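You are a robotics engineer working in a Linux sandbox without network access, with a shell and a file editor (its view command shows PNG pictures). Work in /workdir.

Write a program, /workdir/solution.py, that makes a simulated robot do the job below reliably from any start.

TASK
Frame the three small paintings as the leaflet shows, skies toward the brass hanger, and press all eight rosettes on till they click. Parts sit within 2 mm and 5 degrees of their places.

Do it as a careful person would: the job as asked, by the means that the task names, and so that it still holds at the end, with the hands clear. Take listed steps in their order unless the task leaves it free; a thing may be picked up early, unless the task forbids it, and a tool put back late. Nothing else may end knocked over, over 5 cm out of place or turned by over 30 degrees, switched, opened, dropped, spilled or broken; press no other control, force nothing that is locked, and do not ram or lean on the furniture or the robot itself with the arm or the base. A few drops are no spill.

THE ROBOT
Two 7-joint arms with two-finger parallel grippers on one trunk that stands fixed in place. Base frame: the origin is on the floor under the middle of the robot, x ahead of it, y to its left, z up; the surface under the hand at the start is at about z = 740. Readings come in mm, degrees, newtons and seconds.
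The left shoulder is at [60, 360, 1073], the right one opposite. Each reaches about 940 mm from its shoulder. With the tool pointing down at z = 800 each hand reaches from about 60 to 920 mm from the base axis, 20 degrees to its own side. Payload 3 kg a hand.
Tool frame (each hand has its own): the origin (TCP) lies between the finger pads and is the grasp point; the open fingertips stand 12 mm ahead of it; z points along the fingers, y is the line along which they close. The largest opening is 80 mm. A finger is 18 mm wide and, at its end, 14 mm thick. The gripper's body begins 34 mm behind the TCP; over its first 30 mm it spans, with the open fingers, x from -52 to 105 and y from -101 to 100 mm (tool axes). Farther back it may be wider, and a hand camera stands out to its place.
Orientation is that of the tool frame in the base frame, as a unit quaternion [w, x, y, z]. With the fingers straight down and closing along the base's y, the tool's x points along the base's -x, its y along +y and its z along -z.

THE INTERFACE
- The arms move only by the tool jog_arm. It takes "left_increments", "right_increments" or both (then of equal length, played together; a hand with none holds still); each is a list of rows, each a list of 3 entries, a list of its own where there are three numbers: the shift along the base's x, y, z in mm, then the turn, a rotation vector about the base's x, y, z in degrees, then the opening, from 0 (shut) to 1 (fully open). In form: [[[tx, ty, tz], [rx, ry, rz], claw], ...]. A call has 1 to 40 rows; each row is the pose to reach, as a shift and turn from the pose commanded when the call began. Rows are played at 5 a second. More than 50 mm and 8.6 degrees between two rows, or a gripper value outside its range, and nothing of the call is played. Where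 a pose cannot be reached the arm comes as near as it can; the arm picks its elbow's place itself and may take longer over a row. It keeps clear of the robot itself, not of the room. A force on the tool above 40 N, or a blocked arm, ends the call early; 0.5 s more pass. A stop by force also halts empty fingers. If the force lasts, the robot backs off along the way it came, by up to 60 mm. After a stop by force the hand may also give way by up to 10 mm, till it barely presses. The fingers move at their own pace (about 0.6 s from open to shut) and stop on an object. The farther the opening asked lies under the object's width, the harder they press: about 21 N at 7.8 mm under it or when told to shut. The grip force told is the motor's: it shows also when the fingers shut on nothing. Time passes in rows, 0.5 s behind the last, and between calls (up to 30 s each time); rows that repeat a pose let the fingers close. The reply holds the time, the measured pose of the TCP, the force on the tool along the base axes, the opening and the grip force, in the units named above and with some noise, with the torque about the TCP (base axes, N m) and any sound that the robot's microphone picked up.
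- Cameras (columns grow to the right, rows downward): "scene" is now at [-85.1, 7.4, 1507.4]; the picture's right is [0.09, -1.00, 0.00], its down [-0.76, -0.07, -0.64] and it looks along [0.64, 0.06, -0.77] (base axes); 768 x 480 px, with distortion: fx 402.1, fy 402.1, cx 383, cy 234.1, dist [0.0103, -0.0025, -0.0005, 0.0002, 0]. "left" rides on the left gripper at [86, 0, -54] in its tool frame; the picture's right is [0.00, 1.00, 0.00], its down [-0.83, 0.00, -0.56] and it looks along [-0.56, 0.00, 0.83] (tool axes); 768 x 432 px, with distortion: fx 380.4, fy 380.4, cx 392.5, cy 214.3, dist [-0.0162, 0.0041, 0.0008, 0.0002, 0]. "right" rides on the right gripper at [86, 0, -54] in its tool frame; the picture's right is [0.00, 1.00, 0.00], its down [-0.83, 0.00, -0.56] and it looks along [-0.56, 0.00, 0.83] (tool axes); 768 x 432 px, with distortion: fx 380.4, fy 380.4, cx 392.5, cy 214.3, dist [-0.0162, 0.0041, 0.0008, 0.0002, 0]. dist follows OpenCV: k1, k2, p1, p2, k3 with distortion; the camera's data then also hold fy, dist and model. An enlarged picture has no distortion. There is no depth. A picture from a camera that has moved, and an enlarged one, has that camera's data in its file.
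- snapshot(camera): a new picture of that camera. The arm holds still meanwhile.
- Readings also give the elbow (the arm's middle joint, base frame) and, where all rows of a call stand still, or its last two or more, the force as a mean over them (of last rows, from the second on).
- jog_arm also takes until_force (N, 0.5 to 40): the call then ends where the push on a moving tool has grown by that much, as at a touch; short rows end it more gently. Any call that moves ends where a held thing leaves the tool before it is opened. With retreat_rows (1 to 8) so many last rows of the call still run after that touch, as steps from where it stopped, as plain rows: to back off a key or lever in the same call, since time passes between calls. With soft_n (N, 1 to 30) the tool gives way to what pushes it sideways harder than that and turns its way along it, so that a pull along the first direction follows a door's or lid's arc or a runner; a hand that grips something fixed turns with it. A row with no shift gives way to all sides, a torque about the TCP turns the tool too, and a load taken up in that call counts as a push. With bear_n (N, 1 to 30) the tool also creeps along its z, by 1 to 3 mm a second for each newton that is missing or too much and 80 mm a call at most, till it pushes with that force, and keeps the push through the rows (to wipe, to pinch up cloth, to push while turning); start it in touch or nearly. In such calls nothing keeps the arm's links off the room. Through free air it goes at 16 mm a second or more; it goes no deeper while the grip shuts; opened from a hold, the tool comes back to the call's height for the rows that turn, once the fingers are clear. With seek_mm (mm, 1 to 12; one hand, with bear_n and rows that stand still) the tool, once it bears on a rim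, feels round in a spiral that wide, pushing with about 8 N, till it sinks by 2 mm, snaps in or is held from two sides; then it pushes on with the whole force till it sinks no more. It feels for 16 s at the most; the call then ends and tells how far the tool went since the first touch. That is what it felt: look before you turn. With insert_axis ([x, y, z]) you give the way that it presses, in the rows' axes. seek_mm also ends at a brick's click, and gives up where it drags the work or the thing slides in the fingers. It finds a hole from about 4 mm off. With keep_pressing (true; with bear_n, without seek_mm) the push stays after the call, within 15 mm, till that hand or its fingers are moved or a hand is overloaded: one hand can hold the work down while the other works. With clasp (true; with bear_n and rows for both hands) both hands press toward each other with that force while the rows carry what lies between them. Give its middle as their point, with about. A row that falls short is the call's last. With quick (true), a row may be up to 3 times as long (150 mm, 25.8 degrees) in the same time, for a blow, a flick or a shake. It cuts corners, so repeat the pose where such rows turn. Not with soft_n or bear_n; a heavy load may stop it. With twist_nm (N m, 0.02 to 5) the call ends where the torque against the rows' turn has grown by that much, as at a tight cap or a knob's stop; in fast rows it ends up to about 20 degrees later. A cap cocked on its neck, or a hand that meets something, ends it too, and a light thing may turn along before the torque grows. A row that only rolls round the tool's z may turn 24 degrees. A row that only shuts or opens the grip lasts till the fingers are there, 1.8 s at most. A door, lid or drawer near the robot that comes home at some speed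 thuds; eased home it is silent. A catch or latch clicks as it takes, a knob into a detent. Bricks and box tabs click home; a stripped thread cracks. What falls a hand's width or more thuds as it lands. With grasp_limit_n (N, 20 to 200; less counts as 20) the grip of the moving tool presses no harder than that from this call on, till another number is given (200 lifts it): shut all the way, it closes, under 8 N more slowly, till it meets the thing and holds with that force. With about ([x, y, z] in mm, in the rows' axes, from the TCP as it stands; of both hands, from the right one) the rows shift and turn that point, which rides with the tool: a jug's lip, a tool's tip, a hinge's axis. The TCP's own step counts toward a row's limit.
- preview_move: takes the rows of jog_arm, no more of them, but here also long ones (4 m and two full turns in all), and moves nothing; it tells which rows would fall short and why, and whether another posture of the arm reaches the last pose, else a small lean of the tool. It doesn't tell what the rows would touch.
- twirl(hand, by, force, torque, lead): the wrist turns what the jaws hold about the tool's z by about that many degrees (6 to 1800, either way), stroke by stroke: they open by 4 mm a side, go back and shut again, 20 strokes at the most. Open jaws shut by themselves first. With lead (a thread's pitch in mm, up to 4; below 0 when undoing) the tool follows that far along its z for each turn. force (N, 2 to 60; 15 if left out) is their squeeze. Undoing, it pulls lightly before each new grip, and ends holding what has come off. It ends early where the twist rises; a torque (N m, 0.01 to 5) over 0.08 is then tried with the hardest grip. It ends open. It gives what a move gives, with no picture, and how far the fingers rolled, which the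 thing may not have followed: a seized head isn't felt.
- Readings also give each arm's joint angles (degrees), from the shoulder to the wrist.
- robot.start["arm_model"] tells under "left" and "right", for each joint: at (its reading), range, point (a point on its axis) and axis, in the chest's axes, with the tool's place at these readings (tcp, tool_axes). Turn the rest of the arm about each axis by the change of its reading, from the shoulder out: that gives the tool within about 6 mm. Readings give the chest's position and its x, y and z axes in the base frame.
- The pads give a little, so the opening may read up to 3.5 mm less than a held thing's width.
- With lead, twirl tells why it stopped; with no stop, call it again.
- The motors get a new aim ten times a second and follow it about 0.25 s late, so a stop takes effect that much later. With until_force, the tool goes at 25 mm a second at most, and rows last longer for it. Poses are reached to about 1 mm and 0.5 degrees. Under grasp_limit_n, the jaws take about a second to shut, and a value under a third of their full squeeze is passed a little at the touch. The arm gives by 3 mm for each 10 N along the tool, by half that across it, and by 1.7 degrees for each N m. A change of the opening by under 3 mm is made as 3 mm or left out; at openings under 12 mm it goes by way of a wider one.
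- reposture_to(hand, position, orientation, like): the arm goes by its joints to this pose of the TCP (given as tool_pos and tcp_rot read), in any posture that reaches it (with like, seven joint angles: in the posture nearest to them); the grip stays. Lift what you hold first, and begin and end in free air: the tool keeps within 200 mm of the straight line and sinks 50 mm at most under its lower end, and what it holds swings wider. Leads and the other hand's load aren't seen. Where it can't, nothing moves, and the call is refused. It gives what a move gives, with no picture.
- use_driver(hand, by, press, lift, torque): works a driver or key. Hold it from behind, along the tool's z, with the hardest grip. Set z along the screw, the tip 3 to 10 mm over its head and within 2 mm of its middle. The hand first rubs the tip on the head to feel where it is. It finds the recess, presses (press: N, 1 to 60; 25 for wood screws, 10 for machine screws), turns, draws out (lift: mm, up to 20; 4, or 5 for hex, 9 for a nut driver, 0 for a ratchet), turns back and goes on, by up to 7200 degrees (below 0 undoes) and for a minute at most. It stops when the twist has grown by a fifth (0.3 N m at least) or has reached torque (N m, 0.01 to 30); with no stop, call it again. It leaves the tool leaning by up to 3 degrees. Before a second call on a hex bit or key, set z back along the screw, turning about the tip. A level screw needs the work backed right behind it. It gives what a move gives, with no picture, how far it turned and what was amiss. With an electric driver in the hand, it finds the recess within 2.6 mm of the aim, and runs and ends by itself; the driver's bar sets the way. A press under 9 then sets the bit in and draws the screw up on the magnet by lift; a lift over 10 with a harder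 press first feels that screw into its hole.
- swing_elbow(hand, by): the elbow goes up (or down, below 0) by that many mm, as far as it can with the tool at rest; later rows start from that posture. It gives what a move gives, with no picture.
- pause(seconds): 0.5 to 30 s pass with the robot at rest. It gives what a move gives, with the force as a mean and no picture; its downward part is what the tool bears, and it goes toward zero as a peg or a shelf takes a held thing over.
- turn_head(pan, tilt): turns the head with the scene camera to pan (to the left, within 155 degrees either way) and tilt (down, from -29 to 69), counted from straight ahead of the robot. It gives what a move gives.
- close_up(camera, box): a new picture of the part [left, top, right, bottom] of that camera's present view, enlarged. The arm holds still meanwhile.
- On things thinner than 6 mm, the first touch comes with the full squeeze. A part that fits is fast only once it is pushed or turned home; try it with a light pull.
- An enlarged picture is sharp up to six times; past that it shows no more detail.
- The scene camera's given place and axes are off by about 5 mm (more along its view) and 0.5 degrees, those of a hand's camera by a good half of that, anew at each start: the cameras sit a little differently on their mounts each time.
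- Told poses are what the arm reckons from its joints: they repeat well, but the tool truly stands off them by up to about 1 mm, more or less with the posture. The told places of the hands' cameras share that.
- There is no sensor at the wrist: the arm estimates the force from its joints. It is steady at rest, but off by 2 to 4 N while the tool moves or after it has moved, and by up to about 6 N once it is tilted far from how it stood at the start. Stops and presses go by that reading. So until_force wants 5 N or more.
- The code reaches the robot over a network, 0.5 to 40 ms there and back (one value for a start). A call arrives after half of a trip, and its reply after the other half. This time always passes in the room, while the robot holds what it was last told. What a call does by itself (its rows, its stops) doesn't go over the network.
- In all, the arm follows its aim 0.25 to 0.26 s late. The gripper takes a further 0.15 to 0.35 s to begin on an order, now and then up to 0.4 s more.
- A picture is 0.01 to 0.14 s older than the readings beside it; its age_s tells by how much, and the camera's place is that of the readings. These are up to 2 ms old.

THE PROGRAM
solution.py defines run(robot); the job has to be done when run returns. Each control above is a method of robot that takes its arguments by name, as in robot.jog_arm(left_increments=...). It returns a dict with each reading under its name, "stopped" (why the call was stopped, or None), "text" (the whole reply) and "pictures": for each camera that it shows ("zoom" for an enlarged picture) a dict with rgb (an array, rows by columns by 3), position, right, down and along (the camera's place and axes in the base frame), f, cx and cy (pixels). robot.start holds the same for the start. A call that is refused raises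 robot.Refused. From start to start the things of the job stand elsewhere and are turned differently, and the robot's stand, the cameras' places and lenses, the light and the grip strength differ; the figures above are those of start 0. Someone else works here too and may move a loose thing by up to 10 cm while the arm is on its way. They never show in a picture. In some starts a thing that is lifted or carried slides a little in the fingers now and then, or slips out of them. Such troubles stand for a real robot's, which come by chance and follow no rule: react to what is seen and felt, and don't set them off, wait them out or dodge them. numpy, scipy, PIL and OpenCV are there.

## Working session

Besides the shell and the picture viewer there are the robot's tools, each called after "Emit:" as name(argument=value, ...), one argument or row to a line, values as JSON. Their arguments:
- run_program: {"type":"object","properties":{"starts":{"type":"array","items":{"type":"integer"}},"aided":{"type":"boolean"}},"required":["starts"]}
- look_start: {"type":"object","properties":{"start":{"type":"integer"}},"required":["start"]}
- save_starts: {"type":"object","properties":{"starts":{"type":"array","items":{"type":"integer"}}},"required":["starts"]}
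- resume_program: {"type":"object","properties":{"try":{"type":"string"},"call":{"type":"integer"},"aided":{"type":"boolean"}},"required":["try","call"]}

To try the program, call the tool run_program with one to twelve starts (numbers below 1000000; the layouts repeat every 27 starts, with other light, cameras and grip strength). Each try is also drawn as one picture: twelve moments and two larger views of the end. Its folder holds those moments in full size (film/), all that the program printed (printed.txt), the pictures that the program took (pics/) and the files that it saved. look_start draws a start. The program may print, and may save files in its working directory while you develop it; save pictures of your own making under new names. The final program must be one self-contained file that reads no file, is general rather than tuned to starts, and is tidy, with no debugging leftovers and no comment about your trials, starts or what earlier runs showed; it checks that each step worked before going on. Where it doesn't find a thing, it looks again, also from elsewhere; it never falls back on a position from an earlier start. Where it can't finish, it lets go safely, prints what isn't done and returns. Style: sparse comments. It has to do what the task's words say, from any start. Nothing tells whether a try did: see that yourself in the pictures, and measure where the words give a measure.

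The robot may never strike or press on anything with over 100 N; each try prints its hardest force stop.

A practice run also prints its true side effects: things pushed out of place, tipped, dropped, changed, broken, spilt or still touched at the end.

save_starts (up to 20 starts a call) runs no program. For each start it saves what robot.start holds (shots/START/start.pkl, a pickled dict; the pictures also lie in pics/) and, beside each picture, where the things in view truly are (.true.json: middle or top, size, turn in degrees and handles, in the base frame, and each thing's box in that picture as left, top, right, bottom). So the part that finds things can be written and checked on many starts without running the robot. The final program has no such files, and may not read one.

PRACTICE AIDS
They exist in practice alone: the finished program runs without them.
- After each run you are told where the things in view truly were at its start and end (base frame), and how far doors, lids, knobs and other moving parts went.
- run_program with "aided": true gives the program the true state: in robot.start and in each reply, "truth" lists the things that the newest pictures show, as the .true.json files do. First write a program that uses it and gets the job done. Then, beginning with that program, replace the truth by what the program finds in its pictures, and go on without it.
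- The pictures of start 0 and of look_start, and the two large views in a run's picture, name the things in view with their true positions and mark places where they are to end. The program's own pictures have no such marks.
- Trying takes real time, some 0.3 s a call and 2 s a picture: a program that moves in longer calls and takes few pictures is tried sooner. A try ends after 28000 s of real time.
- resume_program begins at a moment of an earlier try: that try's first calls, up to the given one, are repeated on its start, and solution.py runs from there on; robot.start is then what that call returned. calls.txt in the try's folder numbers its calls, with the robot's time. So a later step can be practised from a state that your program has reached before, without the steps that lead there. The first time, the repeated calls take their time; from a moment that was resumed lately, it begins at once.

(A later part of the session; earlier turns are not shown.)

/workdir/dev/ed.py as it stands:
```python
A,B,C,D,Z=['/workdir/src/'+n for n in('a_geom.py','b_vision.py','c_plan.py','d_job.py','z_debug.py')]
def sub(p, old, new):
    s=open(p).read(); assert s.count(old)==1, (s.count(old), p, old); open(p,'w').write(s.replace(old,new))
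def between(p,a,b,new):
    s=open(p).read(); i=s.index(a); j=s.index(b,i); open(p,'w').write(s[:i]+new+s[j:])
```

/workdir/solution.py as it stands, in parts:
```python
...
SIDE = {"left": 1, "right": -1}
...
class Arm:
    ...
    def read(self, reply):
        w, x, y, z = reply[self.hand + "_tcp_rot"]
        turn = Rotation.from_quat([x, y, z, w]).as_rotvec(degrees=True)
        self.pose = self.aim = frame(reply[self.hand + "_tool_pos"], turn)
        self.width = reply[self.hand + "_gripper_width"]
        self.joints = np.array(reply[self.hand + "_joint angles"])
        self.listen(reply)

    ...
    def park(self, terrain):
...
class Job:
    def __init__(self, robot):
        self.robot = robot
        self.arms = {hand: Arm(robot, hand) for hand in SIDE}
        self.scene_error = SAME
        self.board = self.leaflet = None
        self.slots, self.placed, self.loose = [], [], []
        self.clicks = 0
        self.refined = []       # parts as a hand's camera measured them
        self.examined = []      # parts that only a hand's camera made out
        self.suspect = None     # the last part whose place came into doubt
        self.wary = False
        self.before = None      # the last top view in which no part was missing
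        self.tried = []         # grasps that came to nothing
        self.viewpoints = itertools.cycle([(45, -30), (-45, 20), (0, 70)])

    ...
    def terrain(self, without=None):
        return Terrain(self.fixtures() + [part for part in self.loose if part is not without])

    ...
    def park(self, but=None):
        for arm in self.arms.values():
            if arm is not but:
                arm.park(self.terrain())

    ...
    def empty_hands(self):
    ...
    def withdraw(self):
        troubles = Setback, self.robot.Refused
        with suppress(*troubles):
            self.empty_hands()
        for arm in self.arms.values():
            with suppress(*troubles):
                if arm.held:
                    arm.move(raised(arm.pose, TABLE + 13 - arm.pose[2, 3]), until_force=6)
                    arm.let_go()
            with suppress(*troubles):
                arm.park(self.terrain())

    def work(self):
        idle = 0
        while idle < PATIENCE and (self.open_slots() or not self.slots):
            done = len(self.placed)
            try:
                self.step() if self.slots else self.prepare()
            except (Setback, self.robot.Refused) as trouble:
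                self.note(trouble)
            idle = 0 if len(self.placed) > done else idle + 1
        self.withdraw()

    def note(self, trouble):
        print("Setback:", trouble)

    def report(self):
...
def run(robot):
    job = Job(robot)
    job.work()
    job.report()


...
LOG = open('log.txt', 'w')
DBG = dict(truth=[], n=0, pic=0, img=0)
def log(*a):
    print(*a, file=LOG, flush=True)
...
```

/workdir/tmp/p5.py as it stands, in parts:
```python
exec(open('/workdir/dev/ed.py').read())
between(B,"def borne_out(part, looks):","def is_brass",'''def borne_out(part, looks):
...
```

```bash
cd /workdir && for r in 41 42 44 47; do echo == $r; grep -B7 "SETBACK.*slipped" runs/035_start$r/log.txt | grep -v "^    fit" | cut -c1-200; done
```

```text
== 41
approach FIT short rail at [727.45 328.36 749.   175.26] tip 0 foot 0.0 -> [  0.  -37.5] cost 0.0 left tool [727.91 328.37 760.5   -4.74] open 40 grip [ 0.  20.5  0. ] (10.7s)
  #227 jog_ l n7 [  0.47   0.01 -20.  ] {'until_force': 7} -> [728.6, 327.9, 760.3] w 40.0 F [0.6, -1.0, 1.9] t 365.9 
  #228 jog_ l n3 [ 0.69 -0.47 -0.2 ]  -> [728.6, 327.9, 760.1] w 23.2 F [0.8, -1.2, 2.0] t 367.0 
  #229 jog_ l n3 [ 0.  0. 12.]  -> [729.0, 328.1, 773.0] w 23.2 F [0.4, -0.6, -0.8] t 368.1 
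measure_load tool in part [ 0.49  0.44 20.43 -0.02  0.01 -0.21] tip 0 (0.3s)
  #231 jog_ l n14 [ -68.62 -235.59   30.43]  -> [719.2, 296.8, 796.5] w 0.0 F [0.7, -0.6, 1.1] t 369.4 stopped in row 3 (left hand): the held thing left the tool; the commanded pose is now the measure
SETBACK the short rail slipped out of the fingers
== 42
approach FIT moor painting at [456.15  49.37 744.5  -89.94] tip 0 foot 0.0 -> [  0. -75.] cost 0.0 left tool [456.14  49.33 756.2  -89.94] open 74 grip [ 0.  16.2  0. ] (11.1s)
  #155 jog_ l n6 [ -0.01  -0.05 -20.  ] {'until_force': 7} -> [456.5, 48.7, 755.5] w 74.0 F [1.1, 0.4, -0.3] t 294.4 
  #156 jog_ l n3 [ 0.36 -0.63 -0.7 ]  -> [456.6, 48.6, 755.4] w 56.9 F [0.1, 1.5, -0.3] t 296.1 
  #157 jog_ l n3 [ 0.  0. 12.]  -> [456.2, 48.8, 767.3] w 56.9 F [0.6, -0.1, -4.2] t 297.2 
measure_load tool in part [ 0.25  0.28 15.94 -0.05 -0.07  0.3 ] tip 0 (0.1s)
  #159 jog_ l n17 [203.28 -43.1   32.13]  -> [586.9, 20.9, 798.7] w 3.8 F [-0.2, 1.9, -1.7] t 300.0 stopped in row 11 (left hand): the held thing left the tool; the commanded pose is now the measured 
SETBACK the moor painting slipped out of the fingers
== 44
approach FIT short rail at [784.83 489.26 749.   159.53] tip 0 foot 0.0 -> [  0.  112.5] cost 0.0 left tool [785.39 489.15 760.5  -20.47] open 40 grip [ 0.  20.5  0. ] (10.8s)
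  #345 jog_ l n7 [  0.57  -0.11 -20.  ] {'until_force': 7} -> [785.3, 489.2, 760.5] w 40.0 F [0.6, 1.0, 1.4] t 564.5 
  #346 jog_ l n3 [-0.09  0.05  0.  ]  -> [785.3, 489.2, 760.7] w 23.3 F [0.4, 1.0, 1.5] t 566.0 
  #347 jog_ l n3 [ 0.  0. 12.]  -> [785.6, 488.8, 772.7] w 23.3 F [1.0, 0.8, -0.5] t 567.2 
measure_load tool in part [ 0.36 -0.01 20.1  -0.01 -0.2  -0.08] tip 0 (0.1s)
  #349 jog_ l n19 [-125.56 -346.43   30.4 ]  -> [747.8, 385.8, 779.0] w 0.0 F [1.5, 0.8, 0.9] t 569.2 stopped in row 7 (left hand): the held thing left the tool; the commanded pose is now the measured
SETBACK the short rail slipped out of the fingers
--
  #566 jog_ r n5 [  1.77   0.05 -49.6 ]  -> [665.7, -189.4, 775.1] w 35.5 F [-1.7, -1.0, 0.2] t 922.3 
  #567 jog_ r n2 [-0.23  0.55 -0.1 ] {'until_force': 8} -> [665.8, -188.2, 775.0] w 35.5 F [-1.0, 0.3, -1.8] t 923.2 
approach FIT rosette at [ 665.47 -188.85  746.7   -12.47] tip 0 foot 0.0 -> [ -50.  -112.5] cost 0.0 right tool [ 665.93 -189.13  755.      5.53] open 36 grip [ 0. 15.  0.] (12.3s)
  #569 jog_ r n7 [  0.46  -0.28 -20.  ] {'until_force': 7} -> [666.4, -188.7, 755.5] w 35.5 F [-0.8, 0.6, 0.0] t 925.3 
  #570 jog_ r n3 [0.47 0.43 0.5 ]  -> [666.4, -188.7, 755.4] w 18.6 F [-0.7, 0.6, 0.0] t 926.5 
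  #571 jog_ r n3 [ 0.  0. 12.]  -> [666.0, -188.1, 768.4] w 0.0 F [0.6, 0.7, -1.7] t 927.9 stopped in row 3 (right hand): the held thing left the tool; the commanded pose is now the measured one
SETBACK the rosette slipped out of the fingers
== 47
approach FIT short rail at [369.03 435.83 749.    76.48] tip 0 foot 0.0 -> [   0.  -112.5] cost 0.0 left tool [ 369.03  435.6   760.5  -103.52] open 40 grip [ 0.  20.5  0. ] (11.9s)
  #196 jog_ l n7 [ -0.    -0.23 -20.  ] {'until_force': 7} -> [369.3, 435.7, 760.6] w 40.0 F [0.3, -0.5, 0.0] t 322.9 
  #197 jog_ l n3 [0.27 0.1  0.1 ]  -> [369.3, 435.7, 760.5] w 23.0 F [0.3, -0.4, 0.1] t 324.0 
  #198 jog_ l n3 [ 0.  0. 12.]  -> [369.2, 435.6, 772.2] w 23.0 F [-0.5, 0.1, -1.1] t 325.2 
measure_load tool in part [ 0.17  0.38 20.45 -0.01  0.08 -0.1 ] tip 0 (0.1s)
  #200 jog_ l n24 [ 291.33 -367.46   32.23]  -> [476.6, 301.1, 780.1] w 0.0 F [0.3, 0.2, 0.9] t 327.7 stopped in row 10 (left hand): the held thing left the tool; the commanded pose is now the measure
SETBACK the short rail slipped out of the fingers
```

```bash
cd /workdir && sed -n 60,101p src/z_debug.py | cut -c1-200; python3 - <<'EOF'
exec(open('/workdir/dev/ed.py').read())
sub(D, '''        self.robot = robot
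        self.arms = {hand: Arm(robot, hand) for hand in SIDE}
''', '''        self.robot = robot
        self.troubles = Setback, robot.Refused, ValueError      # the last: a degenerate fit
        self.arms = {hand: Arm(robot, hand) for hand in SIDE}
''')
sub(D, '''        troubles = Setback, self.robot.Refused
        with suppress(*troubles):
            self.empty_hands()
        for arm in self.arms.values():
            with suppress(*troubles):
''', '''        with suppress(*self.troubles):
            self.empty_hands()
        for arm in self.arms.values():
            with suppress(*self.troubles):
''')
sub(D, '''            with suppress(*troubles):
                arm.park(self.terrain())
''', '''            with suppress(*self.troubles):
                arm.park(self.terrain())
''')
sub(D, '''            except (Setback, self.robot.Refused) as trouble:
                self.note(trouble)
            idle = 0 if len(self.placed) > done else idle + 1
        self.withdraw()

    def note(self, trouble):
        print("Setback:", trouble)
''', '''            except self.troubles as trouble:
                print("Setback:", trouble)
            idle = 0 if len(self.placed) > done else idle + 1
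''')
sub(D, '''    job.work()
    job.report()''', '''    job.work()
    job.withdraw()
    job.report()''')
EOF
cat build.sh; ./build.sh final; python3 -m pyflakes solution.py 2>&1 | head; awk 'length>118' solution.py | wc -l; grep -n "#" solution.py | grep -v "# ------"; grep -nE "open\(|truth|pickle|imwrite|debug|start [0-9]" solution.py
```

```text
    return '%s at %s tip %.0f foot %.1f' % (p.shape.name, np.r_[middle(p), heading(p)], tipping(p), foot_height(p) - TABLE)
def show_plan(s, p, *a):
    if p.cost == np.inf: return 'NO PLAN'
    return '%s %s -> %s cost %.1f %s tool %s open %.0f grip %s' % (p.act.upper(), show_part(p.part), (p.slot.pose if p.slot else np.reshape(p.goal, (-1, 4, 4))[0])[:2, 3], p.cost, p.grasp.hand, np.r_[
spy(Job, 'choose', show_plan); spy(Job, 'approach', show_plan)
spy(Job, 'examine', lambda s, r, g, eye: '%s guess %s -> %s %s' % (g.shape.name, np.r_[middle(g), heading(g)], r and show_part(s.examined[-1]), true_near(g.shape.name, middle(g))))
def save_fit(view, group, out, blockers):
    DBG['img'] += 1
    im = np.ascontiguousarray((np.clip(view.rgb / 255, 0, 1) ** .75 * 255).astype('u1')[:, :, ::-1])
    P, D = visible_edges(view, group, out, blockers)
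    for u, v in view.project(P, out): im[int(round(v)), int(round(u))] = (0, 255, 0)
    cv2.imwrite('fit%03d.jpg' % DBG['img'], im, [1, 88])
_borne = borne_out
CANDS = []
def borne_out(part, looks):
    q, part = _borne(part, looks)
    CANDS.append((q, part, looks))
    return q, part
_examine = Job.examine
def examine(s, *a):
    CANDS.clear()
    r = _examine(s, *a)
    shown = []
    for q, part, looks in sorted(CANDS, key=lambda c: -c[0]):
        if len(shown) < 2 and all(norm(middle(part) - middle(o)) > 6 or abs(tipping(part) - tipping(o)) > 12 for o in shown):
            shown.append(part)
            for view, blockers in looks: save_fit(view, [Thing(part.shape, SAME)], part.pose, blockers)
            log('    fit%d likeliest #%d q %.2f' % (DBG['img'], DBG['last_pic'], q), show_part(part))
    return r
Job.examine = examine
spy(Job, 'survey', lambda s, r: '%d loose of %d, %d examined' % (len(s.loose), len(s.open_slots()), len(s.examined)))
spy(Job, 'calibrate_head', lambda s, r: 'scene error %s' % p6(s.scene_error))
spy(Job, 'prepare', lambda s, r: (p6(s.board), p6(inv(s.board) @ s.leaflet), [k.shape.name for k in s.slots[:3]], [p6(a.error) for a in s.arms.values()]))
spy(Arm, 'measure_load', lambda s, r, *a: 'tool in part %s tip %.0f' % (p6(inv(s.held.pose) @ DOWN), tipping(s.load())))
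spy(Job, 'sight', lambda s, r, arm, *a: '%s xy %.2f top %.2f' % (p6(inv(r[0]) @ arm.load().pose), norm(r[1][:, :2], axis=1).max(), r[1][:, 2].max()))
Job.note = lambda s, t: (log('SETBACK', t), print(DBG['n'], t))
_run = run
def run(robot):
    t0 = time.time()
    try: _run(Spy(robot))
    except Exception: log(traceback.format_exc()); print('EXC', traceback.format_exc()[-200:])
    log('END %.0fs calls %d' % (time.time() - t0, DBG['n']))
#!/bin/sh
cd /workdir
if [ "$1" = final ]; then cat src/[a-y]_*.py > solution.py; else cat src/[a-z]_*.py > solution.py; fi
python3 -m py_compile solution.py && wc -l solution.py
1772 solution.py
python3.13: No module named pyflakes
0
240:# Colours are log ratios to the table: brightness, red over green, green over blue.
697:# Ways to lower the open fingers: spare opening, sideways shift, room around them, cost.
871:        if kind is ROSETTE and skew < 90:       # the fingertips must pass its widest place
955:            touch -= (3 * back + (0, 0, 2)) * (kind is ROSETTE)      # behind the knob
1112:        except Setback:     # a jolt of the jaws can trip the force stop
1213:# Heights over the seat: where a part meets the frame, where it may snag, and where it counts as in.
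1222:        self.troubles = Setback, robot.Refused, ValueError      # the last: a degenerate fit
1228:        self.refined = []       # parts as a hand's camera measured them
1229:        self.examined = []      # parts that only a hand's camera made out
1230:        self.suspect = None     # the last part whose place came into doubt
1232:        self.before = None      # the last top view in which no part was missing
1233:        self.tried = []         # grasps that came to nothing
1236:    # -- what stands where
1271:    # -- looking
1361:    # -- getting ready
1419:    # -- choosing the next move
1495:    # -- handling
1703:    # -- the whole
```

```bash
cd /workdir && python3 - <<'EOF'
exec(open('/workdir/dev/ed.py').read())
sub(Z, "Job.note = lambda s, t: (log('SETBACK', t), print(DBG['n'], t))\n", '''import builtins
def print(*a, **k):
    if a[:1] == ('Setback:',): builtins.print('SETBACK', *a[1:], file=LOG, flush=True); a = (DBG['n'], *a[1:])
    builtins.print(*a, **k)
''')
EOF
./build.sh final; python3 - <<'EOF'
import ast,re,collections
src=open('/workdir/solution.py').read()
t=ast.parse(src)
names=collections.Counter(re.findall(r'[A-Za-z_]\w*',src))
defs=[]
for n in ast.walk(t):
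    if isinstance(n,(ast.FunctionDef,ast.ClassDef)): defs.append(n.name)
    elif isinstance(n,ast.Name) and isinstance(n.ctx,ast.Store): defs.append(n.id)
    elif isinstance(n,ast.Attribute) and isinstance(n.ctx,ast.Store): defs.append(n.attr)
    elif isinstance(n,ast.alias): defs.append(n.asname or n.name)
    elif isinstance(n,ast.arg): defs.append(n.arg)
print('unused:',sorted({d for d in defs if names[d]<2}))
for f in ast.walk(t):
    if isinstance(f,ast.FunctionDef):
        st={n.id for n in ast.walk(f) if isinstance(n,ast.Name) and isinstance(n.ctx,ast.Store)}|{a.arg for a in f.args.args}
        ld={n.id for n in ast.walk(f) if isinstance(n,ast.Name) and isinstance(n.ctx,ast.Load)}
        if st-ld-{'_','self'}: print(f.name, st-ld-{'_','self'})
EOF
tail -32 solution.py; md5sum solution.py; cp solution.py tmp/final_v1.py
```

```text
1772 solution.py
unused: ['run']
        for arm in self.arms.values():
            with suppress(*self.troubles):
                if arm.held:
                    arm.move(raised(arm.pose, TABLE + 13 - arm.pose[2, 3]), until_force=6)
                    arm.let_go()
            with suppress(*self.troubles):
                arm.park(self.terrain())

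    def work(self):
        idle = 0
        while idle < PATIENCE and (self.open_slots() or not self.slots):
            done = len(self.placed)
            try:
                self.step() if self.slots else self.prepare()
            except self.troubles as trouble:
                print("Setback:", trouble)
            idle = 0 if len(self.placed) > done else idle + 1

    def report(self):
        undone = [f"{count} x {kind.name} not fitted"
                  for kind, count in Counter(slot.shape for slot in self.open_slots()).items()]
        silent = sum(slot.shape is ROSETTE for slot in self.placed) - self.clicks
        undone += [f"{silent} x rosette not clicked"] * bool(silent)
        undone += ["the frame and its leaflet were not made out"] * (not self.slots)
        print("Not done: " + ", ".join(undone) if undone else "The frame is assembled.")


def run(robot):
    job = Job(robot)
    job.work()
    job.withdraw()
    job.report()
a04d1170565d077f2489a2c9bcac92ce  solution.py
```

Emit:
run_program(
  starts=[50,51,52,53,54,55,56,57,58,59,60,61],
  aided=false,
)

```text
start 50: the program ran to its end; ended at 860 s after 569 calls; force stops 0; side effects: none; picture: runs/036_start50/film.png
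truly, at the start (base frame, mm): small hill painting middle [704.0, -232.0, 744.0], turned -72.0 degrees; small field painting middle [796.0, -70.0, 744.0], turned 2.0 degrees; small moor painting middle [461.0, -265.0, 744.0], turned -60.0 degrees; long frame rail middle [555.0, 452.0, 749.0], turned -91.0 degrees; long frame rail middle [451.0, 297.0, 749.0], turned 108.0 degrees; short frame rail middle [725.0, 321.0, 749.0], turned -10.0 degrees; short frame rail middle [672.0, 435.0, 749.0], turned -21.0 degrees; short frame rail middle [799.0, 574.0, 749.0], turned -33.0 degrees; short frame rail middle [867.0, 443.0, 749.0], turned -156.0 degrees; brass rosette middle [525.0, -68.0, 747.0], turned -117.0 degrees; brass rosette middle [611.0, -211.0, 747.0], turned -177.0 degrees; brass rosette middle [532.0, 13.0, 747.0], turned 134.0 degrees; brass rosette middle [790.0, -305.0, 747.0], turned 102.0 degrees; brass rosette middle [795.0, 115.0, 747.0], turned 45.0 degrees; brass rosette middle [687.0, -142.0, 747.0], turned -168.0 degrees; brass rosette middle [637.0, -44.0, 747.0], turned -32.0 degrees
truly, at the end (base frame, mm): small hill painting middle [660.0, 205.0, 750.0], turned -90.0 degrees; small field painting middle [660.0, 130.0, 750.0], turned -90.0 degrees; small moor painting middle [660.0, 55.0, 750.0], turned -90.0 degrees; long frame rail middle [710.0, 130.0, 758.0], turned -90.0 degrees; long frame rail middle [610.0, 130.0, 758.0], turned 90.0 degrees; short frame rail middle [660.0, 17.0, 758.0], turned 0.0 degrees; short frame rail middle [660.0, 92.0, 758.0], turned 0.0 degrees; short frame rail middle [660.0, 167.0, 758.0], turned 0.0 degrees; short frame rail middle [660.0, 243.0, 758.0], turned -180.0 degrees; brass rosette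 middle [710.0, 168.0, 774.0], turned -90.0 degrees; brass rosette middle [610.0, 17.0, 774.0], turned -162.0 degrees; brass rosette middle [610.0, 242.0, 774.0], turned 162.0 degrees; brass rosette middle [610.0, 92.0, 774.0], turned 111.0 degrees; brass rosette middle [610.0, 167.0, 774.0], turned 55.0 degrees; brass rosette middle [710.0, 18.0, 774.0], turned -161.0 degrees; brass rosette middle [710.0, 243.0, 774.0], turned 19.0 degrees
The frame is assembled.

start 51: the program ran to its end; ended at 886 s after 574 calls; force stops 0; side effects: none; picture: runs/036_start51/film.png
truly, at the start (base frame, mm): small hill painting middle [615.0, -157.0, 744.0], turned 23.0 degrees; small field painting middle [743.0, -381.0, 744.0], turned -26.0 degrees; small moor painting middle [780.0, -241.0, 744.0], turned -123.0 degrees; long frame rail middle [502.0, 513.0, 749.0], turned -117.0 degrees; long frame rail middle [613.0, 455.0, 749.0], turned -90.0 degrees; short frame rail middle [568.0, 110.0, 749.0], turned 91.0 degrees; short frame rail middle [401.0, 237.0, 749.0], turned 86.0 degrees; short frame rail middle [745.0, 339.0, 749.0], turned -16.0 degrees; short frame rail middle [802.0, 503.0, 749.0], turned -154.0 degrees; brass rosette middle [659.0, -314.0, 747.0], turned 56.0 degrees; brass rosette middle [525.0, 42.0, 747.0], turned -144.0 degrees; brass rosette middle [563.0, -14.0, 747.0], turned -112.0 degrees; brass rosette middle [366.0, -135.0, 747.0], turned 134.0 degrees; brass rosette middle [747.0, -111.0, 747.0], turned 114.0 degrees; brass rosette middle [779.0, 57.0, 747.0], turned 6.0 degrees; brass rosette middle [591.0, -276.0, 747.0], turned -32.0 degrees
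truly, at the end (base frame, mm): small hill painting middle [661.0, 205.0, 750.0], turned -90.0 degrees; small field painting middle [660.0, 131.0, 750.0], turned -90.0 degrees; small moor painting middle [660.0, 56.0, 750.0], turned -90.0 degrees; long frame rail middle [610.0, 130.0, 758.0], turned 90.0 degrees; long frame rail middle [711.0, 131.0, 758.0], turned -90.0 degrees; short frame rail middle [660.0, 18.0, 758.0], turned 180.0 degrees; short frame rail middle [660.0, 168.0, 758.0], turned 180.0 degrees; short frame rail middle [660.0, 243.0, 758.0], turned 0.0 degrees; short frame rail middle [660.0, 93.0, 758.0], turned -180.0 degrees; brass rosette middle [610.0, 93.0, 774.0], turned 76.0 degrees; brass rosette middle [710.0, 243.0, 774.0], turned -165.0 degrees; brass rosette middle [610.0, 243.0, 774.0], turned -90.0 degrees; brass rosette middle [610.0, 168.0, 774.0], turned 160.0 degrees; brass rosette middle [610.0, 18.0, 774.0], turned 125.0 degrees; brass rosette middle [710.0, 168.0, 774.0], turned 18.0 degrees; brass rosette middle [710.0, 18.0, 774.0], turned -16.0 degrees
The frame is assembled.

start 52: the program ran to its end; ended at 935 s after 606 calls; force stops 0; side effects: none; picture: runs/036_start52/film.png
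truly, at the start (base frame, mm): small hill painting middle [368.0, -320.0, 744.0], turned -4.0 degrees; small field painting middle [553.0, -486.0, 744.0], turned -171.0 degrees; small moor painting middle [739.0, -355.0, 744.0], turned -152.0 degrees; long frame rail middle [552.0, 288.0, 749.0], turned -91.0 degrees; long frame rail middle [600.0, 239.0, 749.0], turned -90.0 degrees; short frame rail middle [715.0, 150.0, 749.0], turned 0.0 degrees; short frame rail middle [393.0, 215.0, 749.0], turned -83.0 degrees; short frame rail middle [801.0, 229.0, 749.0], turned -1.0 degrees; short frame rail middle [782.0, 362.0, 749.0], turned 47.0 degrees; brass rosette middle [649.0, -224.0, 747.0], turned 104.0 degrees; brass rosette middle [469.0, -175.0, 747.0], turned 3.0 degrees; brass rosette middle [584.0, -298.0, 747.0], turned 10.0 degrees; brass rosette middle [808.0, -224.0, 747.0], turned -156.0 degrees; brass rosette middle [460.0, -121.0, 747.0], turned -11.0 degrees; brass rosette middle [814.0, -494.0, 747.0], turned 178.0 degrees; brass rosette middle [526.0, -357.0, 747.0], turned 115.0 degrees
truly, at the end (base frame, mm): small hill painting middle [660.0, 5.0, 750.0], turned -90.0 degrees; small field painting middle [661.0, -70.0, 750.0], turned -90.0 degrees; small moor painting middle [661.0, -145.0, 750.0], turned -90.0 degrees; long frame rail middle [710.0, -70.0, 758.0], turned -90.0 degrees; long frame rail middle [610.0, -70.0, 758.0], turned -90.0 degrees; short frame rail middle [660.0, -32.0, 758.0], turned 0.0 degrees; short frame rail middle [661.0, -108.0, 758.0], turned 0.0 degrees; short frame rail middle [660.0, 42.0, 758.0], turned 0.0 degrees; short frame rail middle [661.0, -182.0, 758.0], turned 0.0 degrees; brass rosette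 middle [610.0, -183.0, 774.0], turned -20.0 degrees; brass rosette middle [610.0, -33.0, 774.0], turned 18.0 degrees; brass rosette middle [710.0, -33.0, 774.0], turned 19.0 degrees; brass rosette middle [710.0, -108.0, 774.0], turned -160.0 degrees; brass rosette middle [710.0, 42.0, 774.0], turned 19.0 degrees; brass rosette middle [710.0, -183.0, 774.0], turned 162.0 degrees; brass rosette middle [610.0, -108.0, 774.0], turned 126.0 degrees
Setback: the field painting is not where it was
The frame is assembled.

start 53: the program ran to its end; ended at 1009 s after 641 calls; force stops 0; side effects: none; picture: runs/036_start53/film.png
truly, at the start (base frame, mm): small hill painting middle [648.0, -353.0, 744.0], turned 22.0 degrees; small field painting middle [472.0, -239.0, 744.0], turned -29.0 degrees; small moor painting middle [455.0, -27.0, 744.0], turned 3.0 degrees; long frame rail middle [479.0, 342.0, 749.0], turned -94.0 degrees; long frame rail middle [596.0, 310.0, 749.0], turned -82.0 degrees; short frame rail middle [735.0, 296.0, 749.0], turned -23.0 degrees; short frame rail middle [760.0, 397.0, 749.0], turned 1.0 degrees; short frame rail middle [819.0, 561.0, 749.0], turned 170.0 degrees; short frame rail middle [754.0, 470.0, 749.0], turned 15.0 degrees; brass rosette middle [815.0, -183.0, 747.0], turned 180.0 degrees; brass rosette middle [873.0, -283.0, 747.0], turned -107.0 degrees; brass rosette middle [568.0, -211.0, 747.0], turned -99.0 degrees; brass rosette middle [666.0, -161.0, 747.0], turned 78.0 degrees; brass rosette middle [496.0, 54.0, 747.0], turned -129.0 degrees; brass rosette middle [612.0, -9.0, 747.0], turned -123.0 degrees; brass rosette middle [610.0, -97.0, 747.0], turned -37.0 degrees
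truly, at the end (base frame, mm): small hill painting middle [710.0, 156.0, 750.0], turned -90.0 degrees; small field painting middle [711.0, 81.0, 750.0], turned -90.0 degrees; small moor painting middle [710.0, 6.0, 750.0], turned -90.0 degrees; long frame rail middle [760.0, 81.0, 758.0], turned -90.0 degrees; long frame rail middle [660.0, 81.0, 758.0], turned -90.0 degrees; short frame rail middle [710.0, 118.0, 758.0], turned 0.0 degrees; short frame rail middle [711.0, 43.0, 758.0], turned 0.0 degrees; short frame rail middle [711.0, 194.0, 758.0], turned 180.0 degrees; short frame rail middle [711.0, -32.0, 758.0], turned 0.0 degrees; brass rosette middle [760.0, -32.0, 774.0], turned 162.0 degrees; brass rosette middle [760.0, 43.0, 774.0], turned -110.0 degrees; brass rosette middle [660.0, 118.0, 774.0], turned -71.0 degrees; brass rosette middle [660.0, 43.0, 774.0], turned 53.0 degrees; brass rosette middle [760.0, 193.0, 774.0], turned -124.0 degrees; brass rosette middle [660.0, 193.0, 774.0], turned -125.0 degrees; brass rosette middle [760.0, 118.0, 774.0], turned -21.0 degrees
Setback: the rosette is not where it was
The frame is assembled.

start 54: the program ran to its end; ended at 960 s after 605 calls; force stops 0; side effects: none; picture: runs/036_start54/film.png
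truly, at the start (base frame, mm): small hill painting middle [400.0, -10.0, 744.0], turned 111.0 degrees; small field painting middle [898.0, -295.0, 744.0], turned 149.0 degrees; small moor painting middle [529.0, -134.0, 744.0], turned -52.0 degrees; long frame rail middle [434.0, 275.0, 749.0], turned 95.0 degrees; long frame rail middle [600.0, 318.0, 749.0], turned -86.0 degrees; short frame rail middle [741.0, 214.0, 749.0], turned -1.0 degrees; short frame rail middle [749.0, 274.0, 749.0], turned 10.0 degrees; short frame rail middle [941.0, 262.0, 749.0], turned -4.0 degrees; short frame rail middle [720.0, 406.0, 749.0], turned 88.0 degrees; brass rosette middle [723.0, -267.0, 747.0], turned 98.0 degrees; brass rosette middle [414.0, -230.0, 747.0], turned -108.0 degrees; brass rosette middle [671.0, -331.0, 747.0], turned -93.0 degrees; brass rosette middle [558.0, -403.0, 747.0], turned -114.0 degrees; brass rosette middle [762.0, -197.0, 747.0], turned -132.0 degrees; brass rosette middle [669.0, -382.0, 747.0], turned -174.0 degrees; brass rosette middle [519.0, -287.0, 747.0], turned 67.0 degrees
truly, at the end (base frame, mm): small hill painting middle [660.0, 105.0, 750.0], turned -90.0 degrees; small field painting middle [660.0, 30.0, 750.0], turned -90.0 degrees; small moor painting middle [660.0, -45.0, 750.0], turned -90.0 degrees; long frame rail middle [710.0, 30.0, 758.0], turned 90.0 degrees; long frame rail middle [611.0, 30.0, 758.0], turned -90.0 degrees; short frame rail middle [660.0, -83.0, 758.0], turned 0.0 degrees; short frame rail middle [660.0, -8.0, 758.0], turned 0.0 degrees; short frame rail middle [660.0, 142.0, 758.0], turned 0.0 degrees; short frame rail middle [661.0, 67.0, 758.0], turned 180.0 degrees; brass rosette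 middle [610.0, -83.0, 774.0], turned 90.0 degrees; brass rosette middle [710.0, -83.0, 774.0], turned -127.0 degrees; brass rosette middle [710.0, 67.0, 774.0], turned -90.0 degrees; brass rosette middle [610.0, 142.0, 774.0], turned -73.0 degrees; brass rosette middle [710.0, -8.0, 774.0], turned -125.0 degrees; brass rosette middle [610.0, 67.0, 774.0], turned -180.0 degrees; brass rosette middle [610.0, -8.0, 774.0], turned 52.0 degrees
Setback: the rosette is not where it was
The frame is assembled.

start 55: the program ran to its end; ended at 1033 s after 604 calls; force stops 0; side effects: none; picture: runs/036_start55/film.png
truly, at the start (base frame, mm): small hill painting middle [868.0, -358.0, 744.0], turned 98.0 degrees; small field painting middle [499.0, -421.0, 744.0], turned 152.0 degrees; small moor painting middle [477.0, -274.0, 744.0], turned 24.0 degrees; long frame rail middle [458.0, 284.0, 749.0], turned -2.0 degrees; long frame rail middle [455.0, 98.0, 749.0], turned -62.0 degrees; short frame rail middle [697.0, 150.0, 749.0], turned 4.0 degrees; short frame rail middle [786.0, 238.0, 749.0], turned 15.0 degrees; short frame rail middle [821.0, 356.0, 749.0], turned 7.0 degrees; short frame rail middle [527.0, 411.0, 749.0], turned 92.0 degrees; brass rosette middle [565.0, -134.0, 747.0], turned 168.0 degrees; brass rosette middle [562.0, -262.0, 747.0], turned 157.0 degrees; brass rosette middle [678.0, -198.0, 747.0], turned 128.0 degrees; brass rosette middle [759.0, -417.0, 747.0], turned -11.0 degrees; brass rosette middle [727.0, -246.0, 747.0], turned -122.0 degrees; brass rosette middle [588.0, -361.0, 747.0], turned 59.0 degrees; brass rosette middle [786.0, -283.0, 747.0], turned 80.0 degrees
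truly, at the end (base frame, mm): small hill painting middle [660.0, 54.0, 750.0], turned -90.0 degrees; small field painting middle [660.0, -21.0, 750.0], turned -90.0 degrees; small moor painting middle [660.0, -95.0, 750.0], turned -90.0 degrees; long frame rail middle [710.0, -20.0, 758.0], turned -90.0 degrees; long frame rail middle [610.0, -20.0, 758.0], turned -90.0 degrees; short frame rail middle [660.0, -133.0, 758.0], turned -180.0 degrees; short frame rail middle [660.0, -58.0, 758.0], turned 0.0 degrees; short frame rail middle [660.0, 92.0, 758.0], turned 0.0 degrees; short frame rail middle [660.0, 17.0, 758.0], turned -180.0 degrees; brass rosette middle [710.0, 92.0, 774.0], turned -161.0 degrees; brass rosette middle [610.0, -58.0, 774.0], turned 161.0 degrees; brass rosette middle [610.0, -133.0, 774.0], turned 53.0 degrees; brass rosette middle [610.0, 92.0, 774.0], turned 0.0 degrees; brass rosette middle [710.0, 17.0, 774.0], turned -123.0 degrees; brass rosette middle [710.0, -58.0, 774.0], turned 56.0 degrees; brass rosette middle [610.0, 17.0, 774.0], turned 53.0 degrees
The frame is assembled.

start 56: the program ran to its end; ended at 988 s after 575 calls; force stops 0; side effects: none; picture: runs/036_start56/film.png
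truly, at the start (base frame, mm): small hill painting middle [877.0, -354.0, 744.0], turned -84.0 degrees; small field painting middle [495.0, -392.0, 744.0], turned -40.0 degrees; small moor painting middle [447.0, -125.0, 744.0], turned 126.0 degrees; long frame rail middle [496.0, 350.0, 749.0], turned -172.0 degrees; long frame rail middle [494.0, 114.0, 749.0], turned -104.0 degrees; short frame rail middle [663.0, 187.0, 749.0], turned -1.0 degrees; short frame rail middle [726.0, 235.0, 749.0], turned 3.0 degrees; short frame rail middle [749.0, 380.0, 749.0], turned -77.0 degrees; short frame rail middle [864.0, 437.0, 749.0], turned 134.0 degrees; brass rosette middle [334.0, -170.0, 747.0], turned -95.0 degrees; brass rosette middle [670.0, -201.0, 747.0], turned -151.0 degrees; brass rosette middle [816.0, -29.0, 747.0], turned -156.0 degrees; brass rosette middle [640.0, -442.0, 747.0], turned 105.0 degrees; brass rosette middle [624.0, -184.0, 747.0], turned -125.0 degrees; brass rosette middle [796.0, -481.0, 747.0], turned 133.0 degrees; brass rosette middle [588.0, -225.0, 747.0], turned 1.0 degrees
truly, at the end (base frame, mm): small hill painting middle [660.0, 55.0, 750.0], turned -90.0 degrees; small field painting middle [660.0, -20.0, 750.0], turned -90.0 degrees; small moor painting middle [661.0, -95.0, 750.0], turned -90.0 degrees; long frame rail middle [611.0, -20.0, 758.0], turned 90.0 degrees; long frame rail middle [710.0, -20.0, 758.0], turned -90.0 degrees; short frame rail middle [660.0, 93.0, 758.0], turned 0.0 degrees; short frame rail middle [660.0, 17.0, 758.0], turned 0.0 degrees; short frame rail middle [660.0, -57.0, 758.0], turned 0.0 degrees; short frame rail middle [661.0, -132.0, 758.0], turned -180.0 degrees; brass rosette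 middle [711.0, -132.0, 774.0], turned -127.0 degrees; brass rosette middle [611.0, -133.0, 774.0], turned 160.0 degrees; brass rosette middle [710.0, 93.0, 774.0], turned -178.0 degrees; brass rosette middle [710.0, 18.0, 774.0], turned 127.0 degrees; brass rosette middle [610.0, 92.0, 774.0], turned -163.0 degrees; brass rosette middle [610.0, 17.0, 774.0], turned 123.0 degrees; brass rosette middle [610.0, -58.0, 774.0], turned 18.0 degrees
The frame is assembled.

start 57: the program ran to its end; ended at 1098 s after 620 calls; force stops 1, the hardest at 40 N; side effects: none; picture: runs/036_start57/film.png
truly, at the start (base frame, mm): small hill painting middle [506.0, 102.0, 744.0], turned 31.0 degrees; small field painting middle [469.0, -96.0, 744.0], turned 72.0 degrees; small moor painting middle [688.0, -286.0, 744.0], turned -138.0 degrees; long frame rail middle [556.0, 395.0, 749.0], turned -91.0 degrees; long frame rail middle [492.0, 448.0, 749.0], turned -83.0 degrees; short frame rail middle [767.0, 262.0, 749.0], turned 19.0 degrees; short frame rail middle [710.0, 357.0, 749.0], turned 0.0 degrees; short frame rail middle [744.0, 401.0, 749.0], turned -4.0 degrees; short frame rail middle [758.0, 527.0, 749.0], turned -75.0 degrees; brass rosette middle [570.0, -242.0, 747.0], turned 158.0 degrees; brass rosette middle [729.0, -181.0, 747.0], turned 63.0 degrees; brass rosette middle [874.0, -314.0, 747.0], turned -162.0 degrees; brass rosette middle [902.0, -231.0, 747.0], turned 169.0 degrees; brass rosette middle [812.0, 148.0, 747.0], turned -173.0 degrees; brass rosette middle [547.0, -129.0, 747.0], turned 146.0 degrees; brass rosette middle [640.0, -141.0, 747.0], turned 40.0 degrees
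truly, at the end (base frame, mm): small hill painting middle [660.0, 154.0, 750.0], turned -90.0 degrees; small field painting middle [660.0, 79.0, 750.0], turned -90.0 degrees; small moor painting middle [660.0, 5.0, 750.0], turned -90.0 degrees; long frame rail middle [610.0, 79.0, 758.0], turned -90.0 degrees; long frame rail middle [710.0, 79.0, 758.0], turned -90.0 degrees; short frame rail middle [660.0, 42.0, 758.0], turned 0.0 degrees; short frame rail middle [660.0, 117.0, 758.0], turned 0.0 degrees; short frame rail middle [660.0, 192.0, 758.0], turned 0.0 degrees; short frame rail middle [660.0, -33.0, 758.0], turned 0.0 degrees; brass rosette middle [610.0, -33.0, 774.0], turned 159.0 degrees; brass rosette middle [610.0, 42.0, 774.0], turned 74.0 degrees; brass rosette middle [710.0, 42.0, 774.0], turned -161.0 degrees; brass rosette middle [710.0, 117.0, 774.0], turned 160.0 degrees; brass rosette middle [710.0, 192.0, 774.0], turned -160.0 degrees; brass rosette middle [610.0, 192.0, 774.0], turned 161.0 degrees; brass rosette middle [710.0, -33.0, 774.0], turned 18.0 degrees
Setback: the long rail is not where it was
The frame is assembled.

start 58: the program did not end by itself; ended at 252 s after 153 calls; force stops 0; side effects: none; picture: runs/036_start58/film.png
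truly, at the start (base frame, mm): small hill painting middle [855.0, -315.0, 744.0], turned 170.0 degrees; small field painting middle [468.0, -70.0, 744.0], turned 52.0 degrees; small moor painting middle [727.0, -463.0, 744.0], turned -122.0 degrees; long frame rail middle [442.0, 258.0, 749.0], turned -95.0 degrees; long frame rail middle [622.0, 369.0, 749.0], turned -85.0 degrees; short frame rail middle [538.0, 373.0, 749.0], turned -108.0 degrees; short frame rail middle [860.0, 523.0, 749.0], turned 10.0 degrees; short frame rail middle [773.0, 301.0, 749.0], turned -4.0 degrees; short frame rail middle [871.0, 411.0, 749.0], turned -10.0 degrees; brass rosette middle [780.0, 91.0, 747.0], turned 171.0 degrees; brass rosette middle [542.0, -218.0, 747.0], turned 176.0 degrees; brass rosette middle [571.0, -257.0, 747.0], turned 23.0 degrees; brass rosette middle [402.0, -287.0, 747.0], turned -29.0 degrees; brass rosette middle [614.0, -279.0, 747.0], turned -55.0 degrees; brass rosette middle [570.0, -145.0, 747.0], turned -143.0 degrees; brass rosette middle [594.0, -373.0, 747.0], turned -135.0 degrees
truly, at the end (base frame, mm): small hill painting middle [664.0, 105.0, 752.0], turned -89.0 degrees; small field painting middle [660.0, 29.0, 750.0], turned -90.0 degrees; small moor painting middle [660.0, -46.0, 750.0], turned -90.0 degrees; long frame rail middle [442.0, 258.0, 749.0], turned -95.0 degrees; long frame rail middle [622.0, 369.0, 749.0], turned -85.0 degrees; short frame rail middle [538.0, 373.0, 749.0], turned -108.0 degrees; short frame rail middle [773.0, 301.0, 749.0], turned -4.0 degrees; short frame rail middle [871.0, 411.0, 749.0], turned -10.0 degrees; brass rosette middle [780.0, 91.0, 747.0], turned 171.0 degrees; brass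 rosette middle [542.0, -218.0, 747.0], turned 176.0 degrees; brass rosette middle [571.0, -257.0, 747.0], turned 23.0 degrees; brass rosette middle [402.0, -287.0, 747.0], turned -29.0 degrees; brass rosette middle [614.0, -279.0, 747.0], turned -55.0 degrees; brass rosette middle [570.0, -145.0, 747.0], turned -143.0 degrees; brass rosette middle [594.0, -373.0, 747.0], turned -135.0 degrees; brass rosette middle [728.0, -205.0, 747.0], turned 156.0 degrees
Setback: the hill painting does not sit right

start 59: the program ran to its end; ended at 900 s after 612 calls; force stops 0; side effects: none; picture: runs/036_start59/film.png
truly, at the start (base frame, mm): small hill painting middle [636.0, -134.0, 744.0], turned 37.0 degrees; small field painting middle [401.0, -74.0, 744.0], turned 60.0 degrees; small moor painting middle [524.0, 213.0, 744.0], turned -145.0 degrees; long frame rail middle [467.0, 503.0, 749.0], turned 77.0 degrees; long frame rail middle [578.0, 539.0, 749.0], turned -84.0 degrees; short frame rail middle [812.0, 319.0, 749.0], turned -72.0 degrees; short frame rail middle [724.0, 443.0, 749.0], turned -3.0 degrees; short frame rail middle [750.0, 516.0, 749.0], turned 2.0 degrees; short frame rail middle [824.0, 670.0, 749.0], turned -163.0 degrees; brass rosette middle [545.0, -66.0, 747.0], turned -118.0 degrees; brass rosette middle [653.0, -270.0, 747.0], turned 2.0 degrees; brass rosette middle [552.0, -214.0, 747.0], turned 163.0 degrees; brass rosette middle [694.0, -249.0, 747.0], turned 129.0 degrees; brass rosette middle [794.0, 57.0, 747.0], turned -133.0 degrees; brass rosette middle [807.0, -163.0, 747.0], turned -159.0 degrees; brass rosette middle [898.0, -182.0, 747.0], turned -132.0 degrees
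truly, at the end (base frame, mm): small hill painting middle [659.0, 256.0, 750.0], turned -90.0 degrees; small field painting middle [659.0, 180.0, 750.0], turned -90.0 degrees; small moor painting middle [660.0, 106.0, 750.0], turned -90.0 degrees; long frame rail middle [609.0, 180.0, 758.0], turned 90.0 degrees; long frame rail middle [709.0, 180.0, 758.0], turned -90.0 degrees; short frame rail middle [659.0, 293.0, 758.0], turned 0.0 degrees; short frame rail middle [659.0, 143.0, 758.0], turned 0.0 degrees; short frame rail middle [660.0, 68.0, 758.0], turned 0.0 degrees; short frame rail middle [659.0, 218.0, 758.0], turned -180.0 degrees; brass rosette middle [609.0, 293.0, 774.0], turned -127.0 degrees; brass rosette middle [609.0, 218.0, 774.0], turned 36.0 degrees; brass rosette middle [610.0, 143.0, 774.0], turned 179.0 degrees; brass rosette middle [610.0, 68.0, 774.0], turned 143.0 degrees; brass rosette middle [709.0, 218.0, 774.0], turned -90.0 degrees; brass rosette middle [710.0, 68.0, 774.0], turned -160.0 degrees; brass rosette middle [710.0, 143.0, 774.0], turned -121.0 degrees
The frame is assembled.

start 60: the program ran to its end; ended at 1009 s after 601 calls; force stops 0; side effects: none; picture: runs/036_start60/film.png
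truly, at the start (base frame, mm): small hill painting middle [441.0, -339.0, 744.0], turned -127.0 degrees; small field painting middle [918.0, -364.0, 744.0], turned 128.0 degrees; small moor painting middle [503.0, -42.0, 744.0], turned 153.0 degrees; long frame rail middle [569.0, 304.0, 749.0], turned -89.0 degrees; long frame rail middle [613.0, 305.0, 749.0], turned -90.0 degrees; short frame rail middle [751.0, 163.0, 749.0], turned 170.0 degrees; short frame rail middle [703.0, 335.0, 749.0], turned 70.0 degrees; short frame rail middle [896.0, 322.0, 749.0], turned -146.0 degrees; short frame rail middle [484.0, 367.0, 749.0], turned -89.0 degrees; brass rosette middle [755.0, -223.0, 747.0], turned 0.0 degrees; brass rosette middle [791.0, -334.0, 747.0], turned -16.0 degrees; brass rosette middle [597.0, -366.0, 747.0], turned -40.0 degrees; brass rosette middle [689.0, -311.0, 747.0], turned -32.0 degrees; brass rosette middle [533.0, -241.0, 747.0], turned 63.0 degrees; brass rosette middle [486.0, -499.0, 747.0], turned 149.0 degrees; brass rosette middle [648.0, -344.0, 747.0], turned -172.0 degrees
truly, at the end (base frame, mm): small hill painting middle [660.0, 54.0, 750.0], turned -90.0 degrees; small field painting middle [661.0, -21.0, 750.0], turned -90.0 degrees; small moor painting middle [660.0, -96.0, 750.0], turned -90.0 degrees; long frame rail middle [611.0, -20.0, 758.0], turned -90.0 degrees; long frame rail middle [711.0, -21.0, 758.0], turned -90.0 degrees; short frame rail middle [660.0, -58.0, 758.0], turned 180.0 degrees; short frame rail middle [661.0, 92.0, 758.0], turned 180.0 degrees; short frame rail middle [661.0, -133.0, 758.0], turned 0.0 degrees; short frame rail middle [660.0, 17.0, 758.0], turned 0.0 degrees; brass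 rosette middle [710.0, 17.0, 774.0], turned -20.0 degrees; brass rosette middle [710.0, -133.0, 774.0], turned -19.0 degrees; brass rosette middle [710.0, -58.0, 774.0], turned -13.0 degrees; brass rosette middle [610.0, 92.0, 774.0], turned 1.0 degrees; brass rosette middle [610.0, -58.0, 774.0], turned 53.0 degrees; brass rosette middle [610.0, 17.0, 774.0], turned 129.0 degrees; brass rosette middle [710.0, 92.0, 774.0], turned -162.0 degrees
Setback: the moor painting slipped out of the fingers
Setback: the field painting does not lie as it seemed to
The frame is assembled.

start 61: the program did not end by itself; ended at 65 s after 31 calls; force stops 0; side effects: none; picture: runs/036_start61/film.png
truly, at the start (base frame, mm): small hill painting middle [389.0, -65.0, 744.0], turned -109.0 degrees; small field painting middle [495.0, -188.0, 744.0], turned -158.0 degrees; small moor painting middle [488.0, 158.0, 744.0], turned -124.0 degrees; long frame rail middle [543.0, 407.0, 749.0], turned 100.0 degrees; long frame rail middle [613.0, 510.0, 749.0], turned -90.0 degrees; short frame rail middle [737.0, 358.0, 749.0], turned 2.0 degrees; short frame rail middle [804.0, 448.0, 749.0], turned 1.0 degrees; short frame rail middle [726.0, 524.0, 749.0], turned -21.0 degrees; short frame rail middle [798.0, 632.0, 749.0], turned -174.0 degrees; brass rosette middle [624.0, -44.0, 747.0], turned 110.0 degrees; brass rosette middle [615.0, -132.0, 747.0], turned 36.0 degrees; brass rosette middle [815.0, 49.0, 747.0], turned 117.0 degrees; brass rosette middle [652.0, -198.0, 747.0], turned 124.0 degrees; brass rosette middle [559.0, 38.0, 747.0], turned 114.0 degrees; brass rosette middle [836.0, -133.0, 747.0], turned -177.0 degrees; brass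 rosette middle [602.0, 16.0, 747.0], turned -143.0 degrees
truly, at the end (base frame, mm): small hill painting middle [389.0, -65.0, 744.0], turned -109.0 degrees; small field painting middle [495.0, -188.0, 744.0], turned -158.0 degrees; small moor painting middle [488.0, 158.0, 744.0], turned -124.0 degrees; long frame rail middle [543.0, 407.0, 749.0], turned 100.0 degrees; long frame rail middle [613.0, 510.0, 749.0], turned -90.0 degrees; short frame rail middle [737.0, 358.0, 749.0], turned 2.0 degrees; short frame rail middle [804.0, 448.0, 749.0], turned 1.0 degrees; short frame rail middle [726.0, 524.0, 749.0], turned -21.0 degrees; short frame rail middle [798.0, 632.0, 749.0], turned -174.0 degrees; brass rosette middle [624.0, -44.0, 747.0], turned 110.0 degrees; brass rosette middle [615.0, -132.0, 747.0], turned 36.0 degrees; brass rosette middle [815.0, 49.0, 747.0], turned 117.0 degrees; brass rosette middle [652.0, -198.0, 747.0], turned 124.0 degrees; brass rosette middle [559.0, 38.0, 747.0], turned 114.0 degrees; brass rosette middle [836.0, -133.0, 747.0], turned -177.0 degrees; brass rosette middle [602.0, 16.0, 747.0], turned -143.0 degrees
```

```bash
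cd /workdir; for r in 58 61; do echo == $r; ls -la --time-style=full-iso runs/036_start$r; cat runs/036_start$r/printed.txt; tail -5 runs/036_start$r/calls.txt | cut -c1-200; ls -la --time-style=full-iso runs/036_start$r/pics | tail -4; done; free -m; nproc; cat /sys/fs/cgroup/memory.max /sys/fs/cgroup/memory.peak /sys/fs/cgroup/memory.events 2>/dev/null; df -h /workdir /tmp; dmesg 2>/dev/null | tail -5
```

```text
== 58
total 1560
drwxr-xr-x   4 agent agent    4096 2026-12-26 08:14:07.929414052 +0000 .
drwxr-xr-x 106 agent agent    4096 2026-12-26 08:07:01.508312718 +0000 ..
-rw-r--r--   1 agent agent    2967 1970-01-01 00:00:00.000000000 +0000 calls.txt
drwxr-xr-x   2 agent agent    4096 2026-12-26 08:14:07.905414051 +0000 film
-rw-r--r--   1 agent agent 1485158 1970-01-01 00:00:00.000000000 +0000 film.png
drwxr-xr-x   2 agent agent    4096 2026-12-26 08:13:49.323294211 +0000 pics
-rw-r--r--   1 agent agent      46 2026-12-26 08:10:46.745406699 +0000 printed.txt
-rw-r--r--   1 agent agent   83822 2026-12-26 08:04:31.355725928 +0000 solution.py
Setback: the hill painting does not sit right
149 230.8 s close_up
150 240.2 s jog_arm
151 240.3 s snapshot
152 251.7 s jog_arm
153 251.7 s snapshot
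-rw-r--r-- 1 agent agent    270 1970-01-01 00:00:00.000000000 +0000 179_left.json
-rw-r--r-- 1 agent agent 455262 1970-01-01 00:00:00.000000000 +0000 179_left.png
-rw-r--r-- 1 agent agent    272 1970-01-01 00:00:00.000000000 +0000 182_left.json
-rw-r--r-- 1 agent agent 456331 1970-01-01 00:00:00.000000000 +0000 182_left.png
== 61
total 1400
drwxr-xr-x   4 agent agent    4096 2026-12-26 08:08:54.189402585 +0000 .
drwxr-xr-x 106 agent agent    4096 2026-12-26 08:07:01.508312718 +0000 ..
-rw-r--r--   1 agent agent     572 1970-01-01 00:00:00.000000000 +0000 calls.txt
drwxr-xr-x   2 agent agent    4096 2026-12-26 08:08:54.165402584 +0000 film
-rw-r--r--   1 agent agent 1326856 1970-01-01 00:00:00.000000000 +0000 film.png
drwxr-xr-x   2 agent agent    4096 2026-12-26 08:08:30.423436019 +0000 pics
-rw-r--r--   1 agent agent       0 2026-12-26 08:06:49.290731937 +0000 printed.txt
-rw-r--r--   1 agent agent   83822 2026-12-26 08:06:48.894024860 +0000 solution.py
27 63.4 s close_up
28 63.5 s close_up
29 63.9 s close_up
30 64.5 s close_up
31 64.5 s close_up
-rw-r--r-- 1 agent agent    194 1970-01-01 00:00:00.000000000 +0000 038_zoom.json
-rw-r--r-- 1 agent agent 494158 1970-01-01 00:00:00.000000000 +0000 038_zoom.png
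-rw-r--r-- 1 agent agent    193 1970-01-01 00:00:00.000000000 +0000 039_zoom.json
-rw-r--r-- 1 agent agent 476477 1970-01-01 00:00:00.000000000 +0000 039_zoom.png
               total        used        free      shared  buff/cache   available
Mem:            3984         398        3264          13         576        3586
Swap:              0           0           0
2
Filesystem      Size  Used Avail Use% Mounted on
/dev/vda        252G  9.1G   73G  12% /
/dev/vda        252G  9.1G   73G  12% /
```

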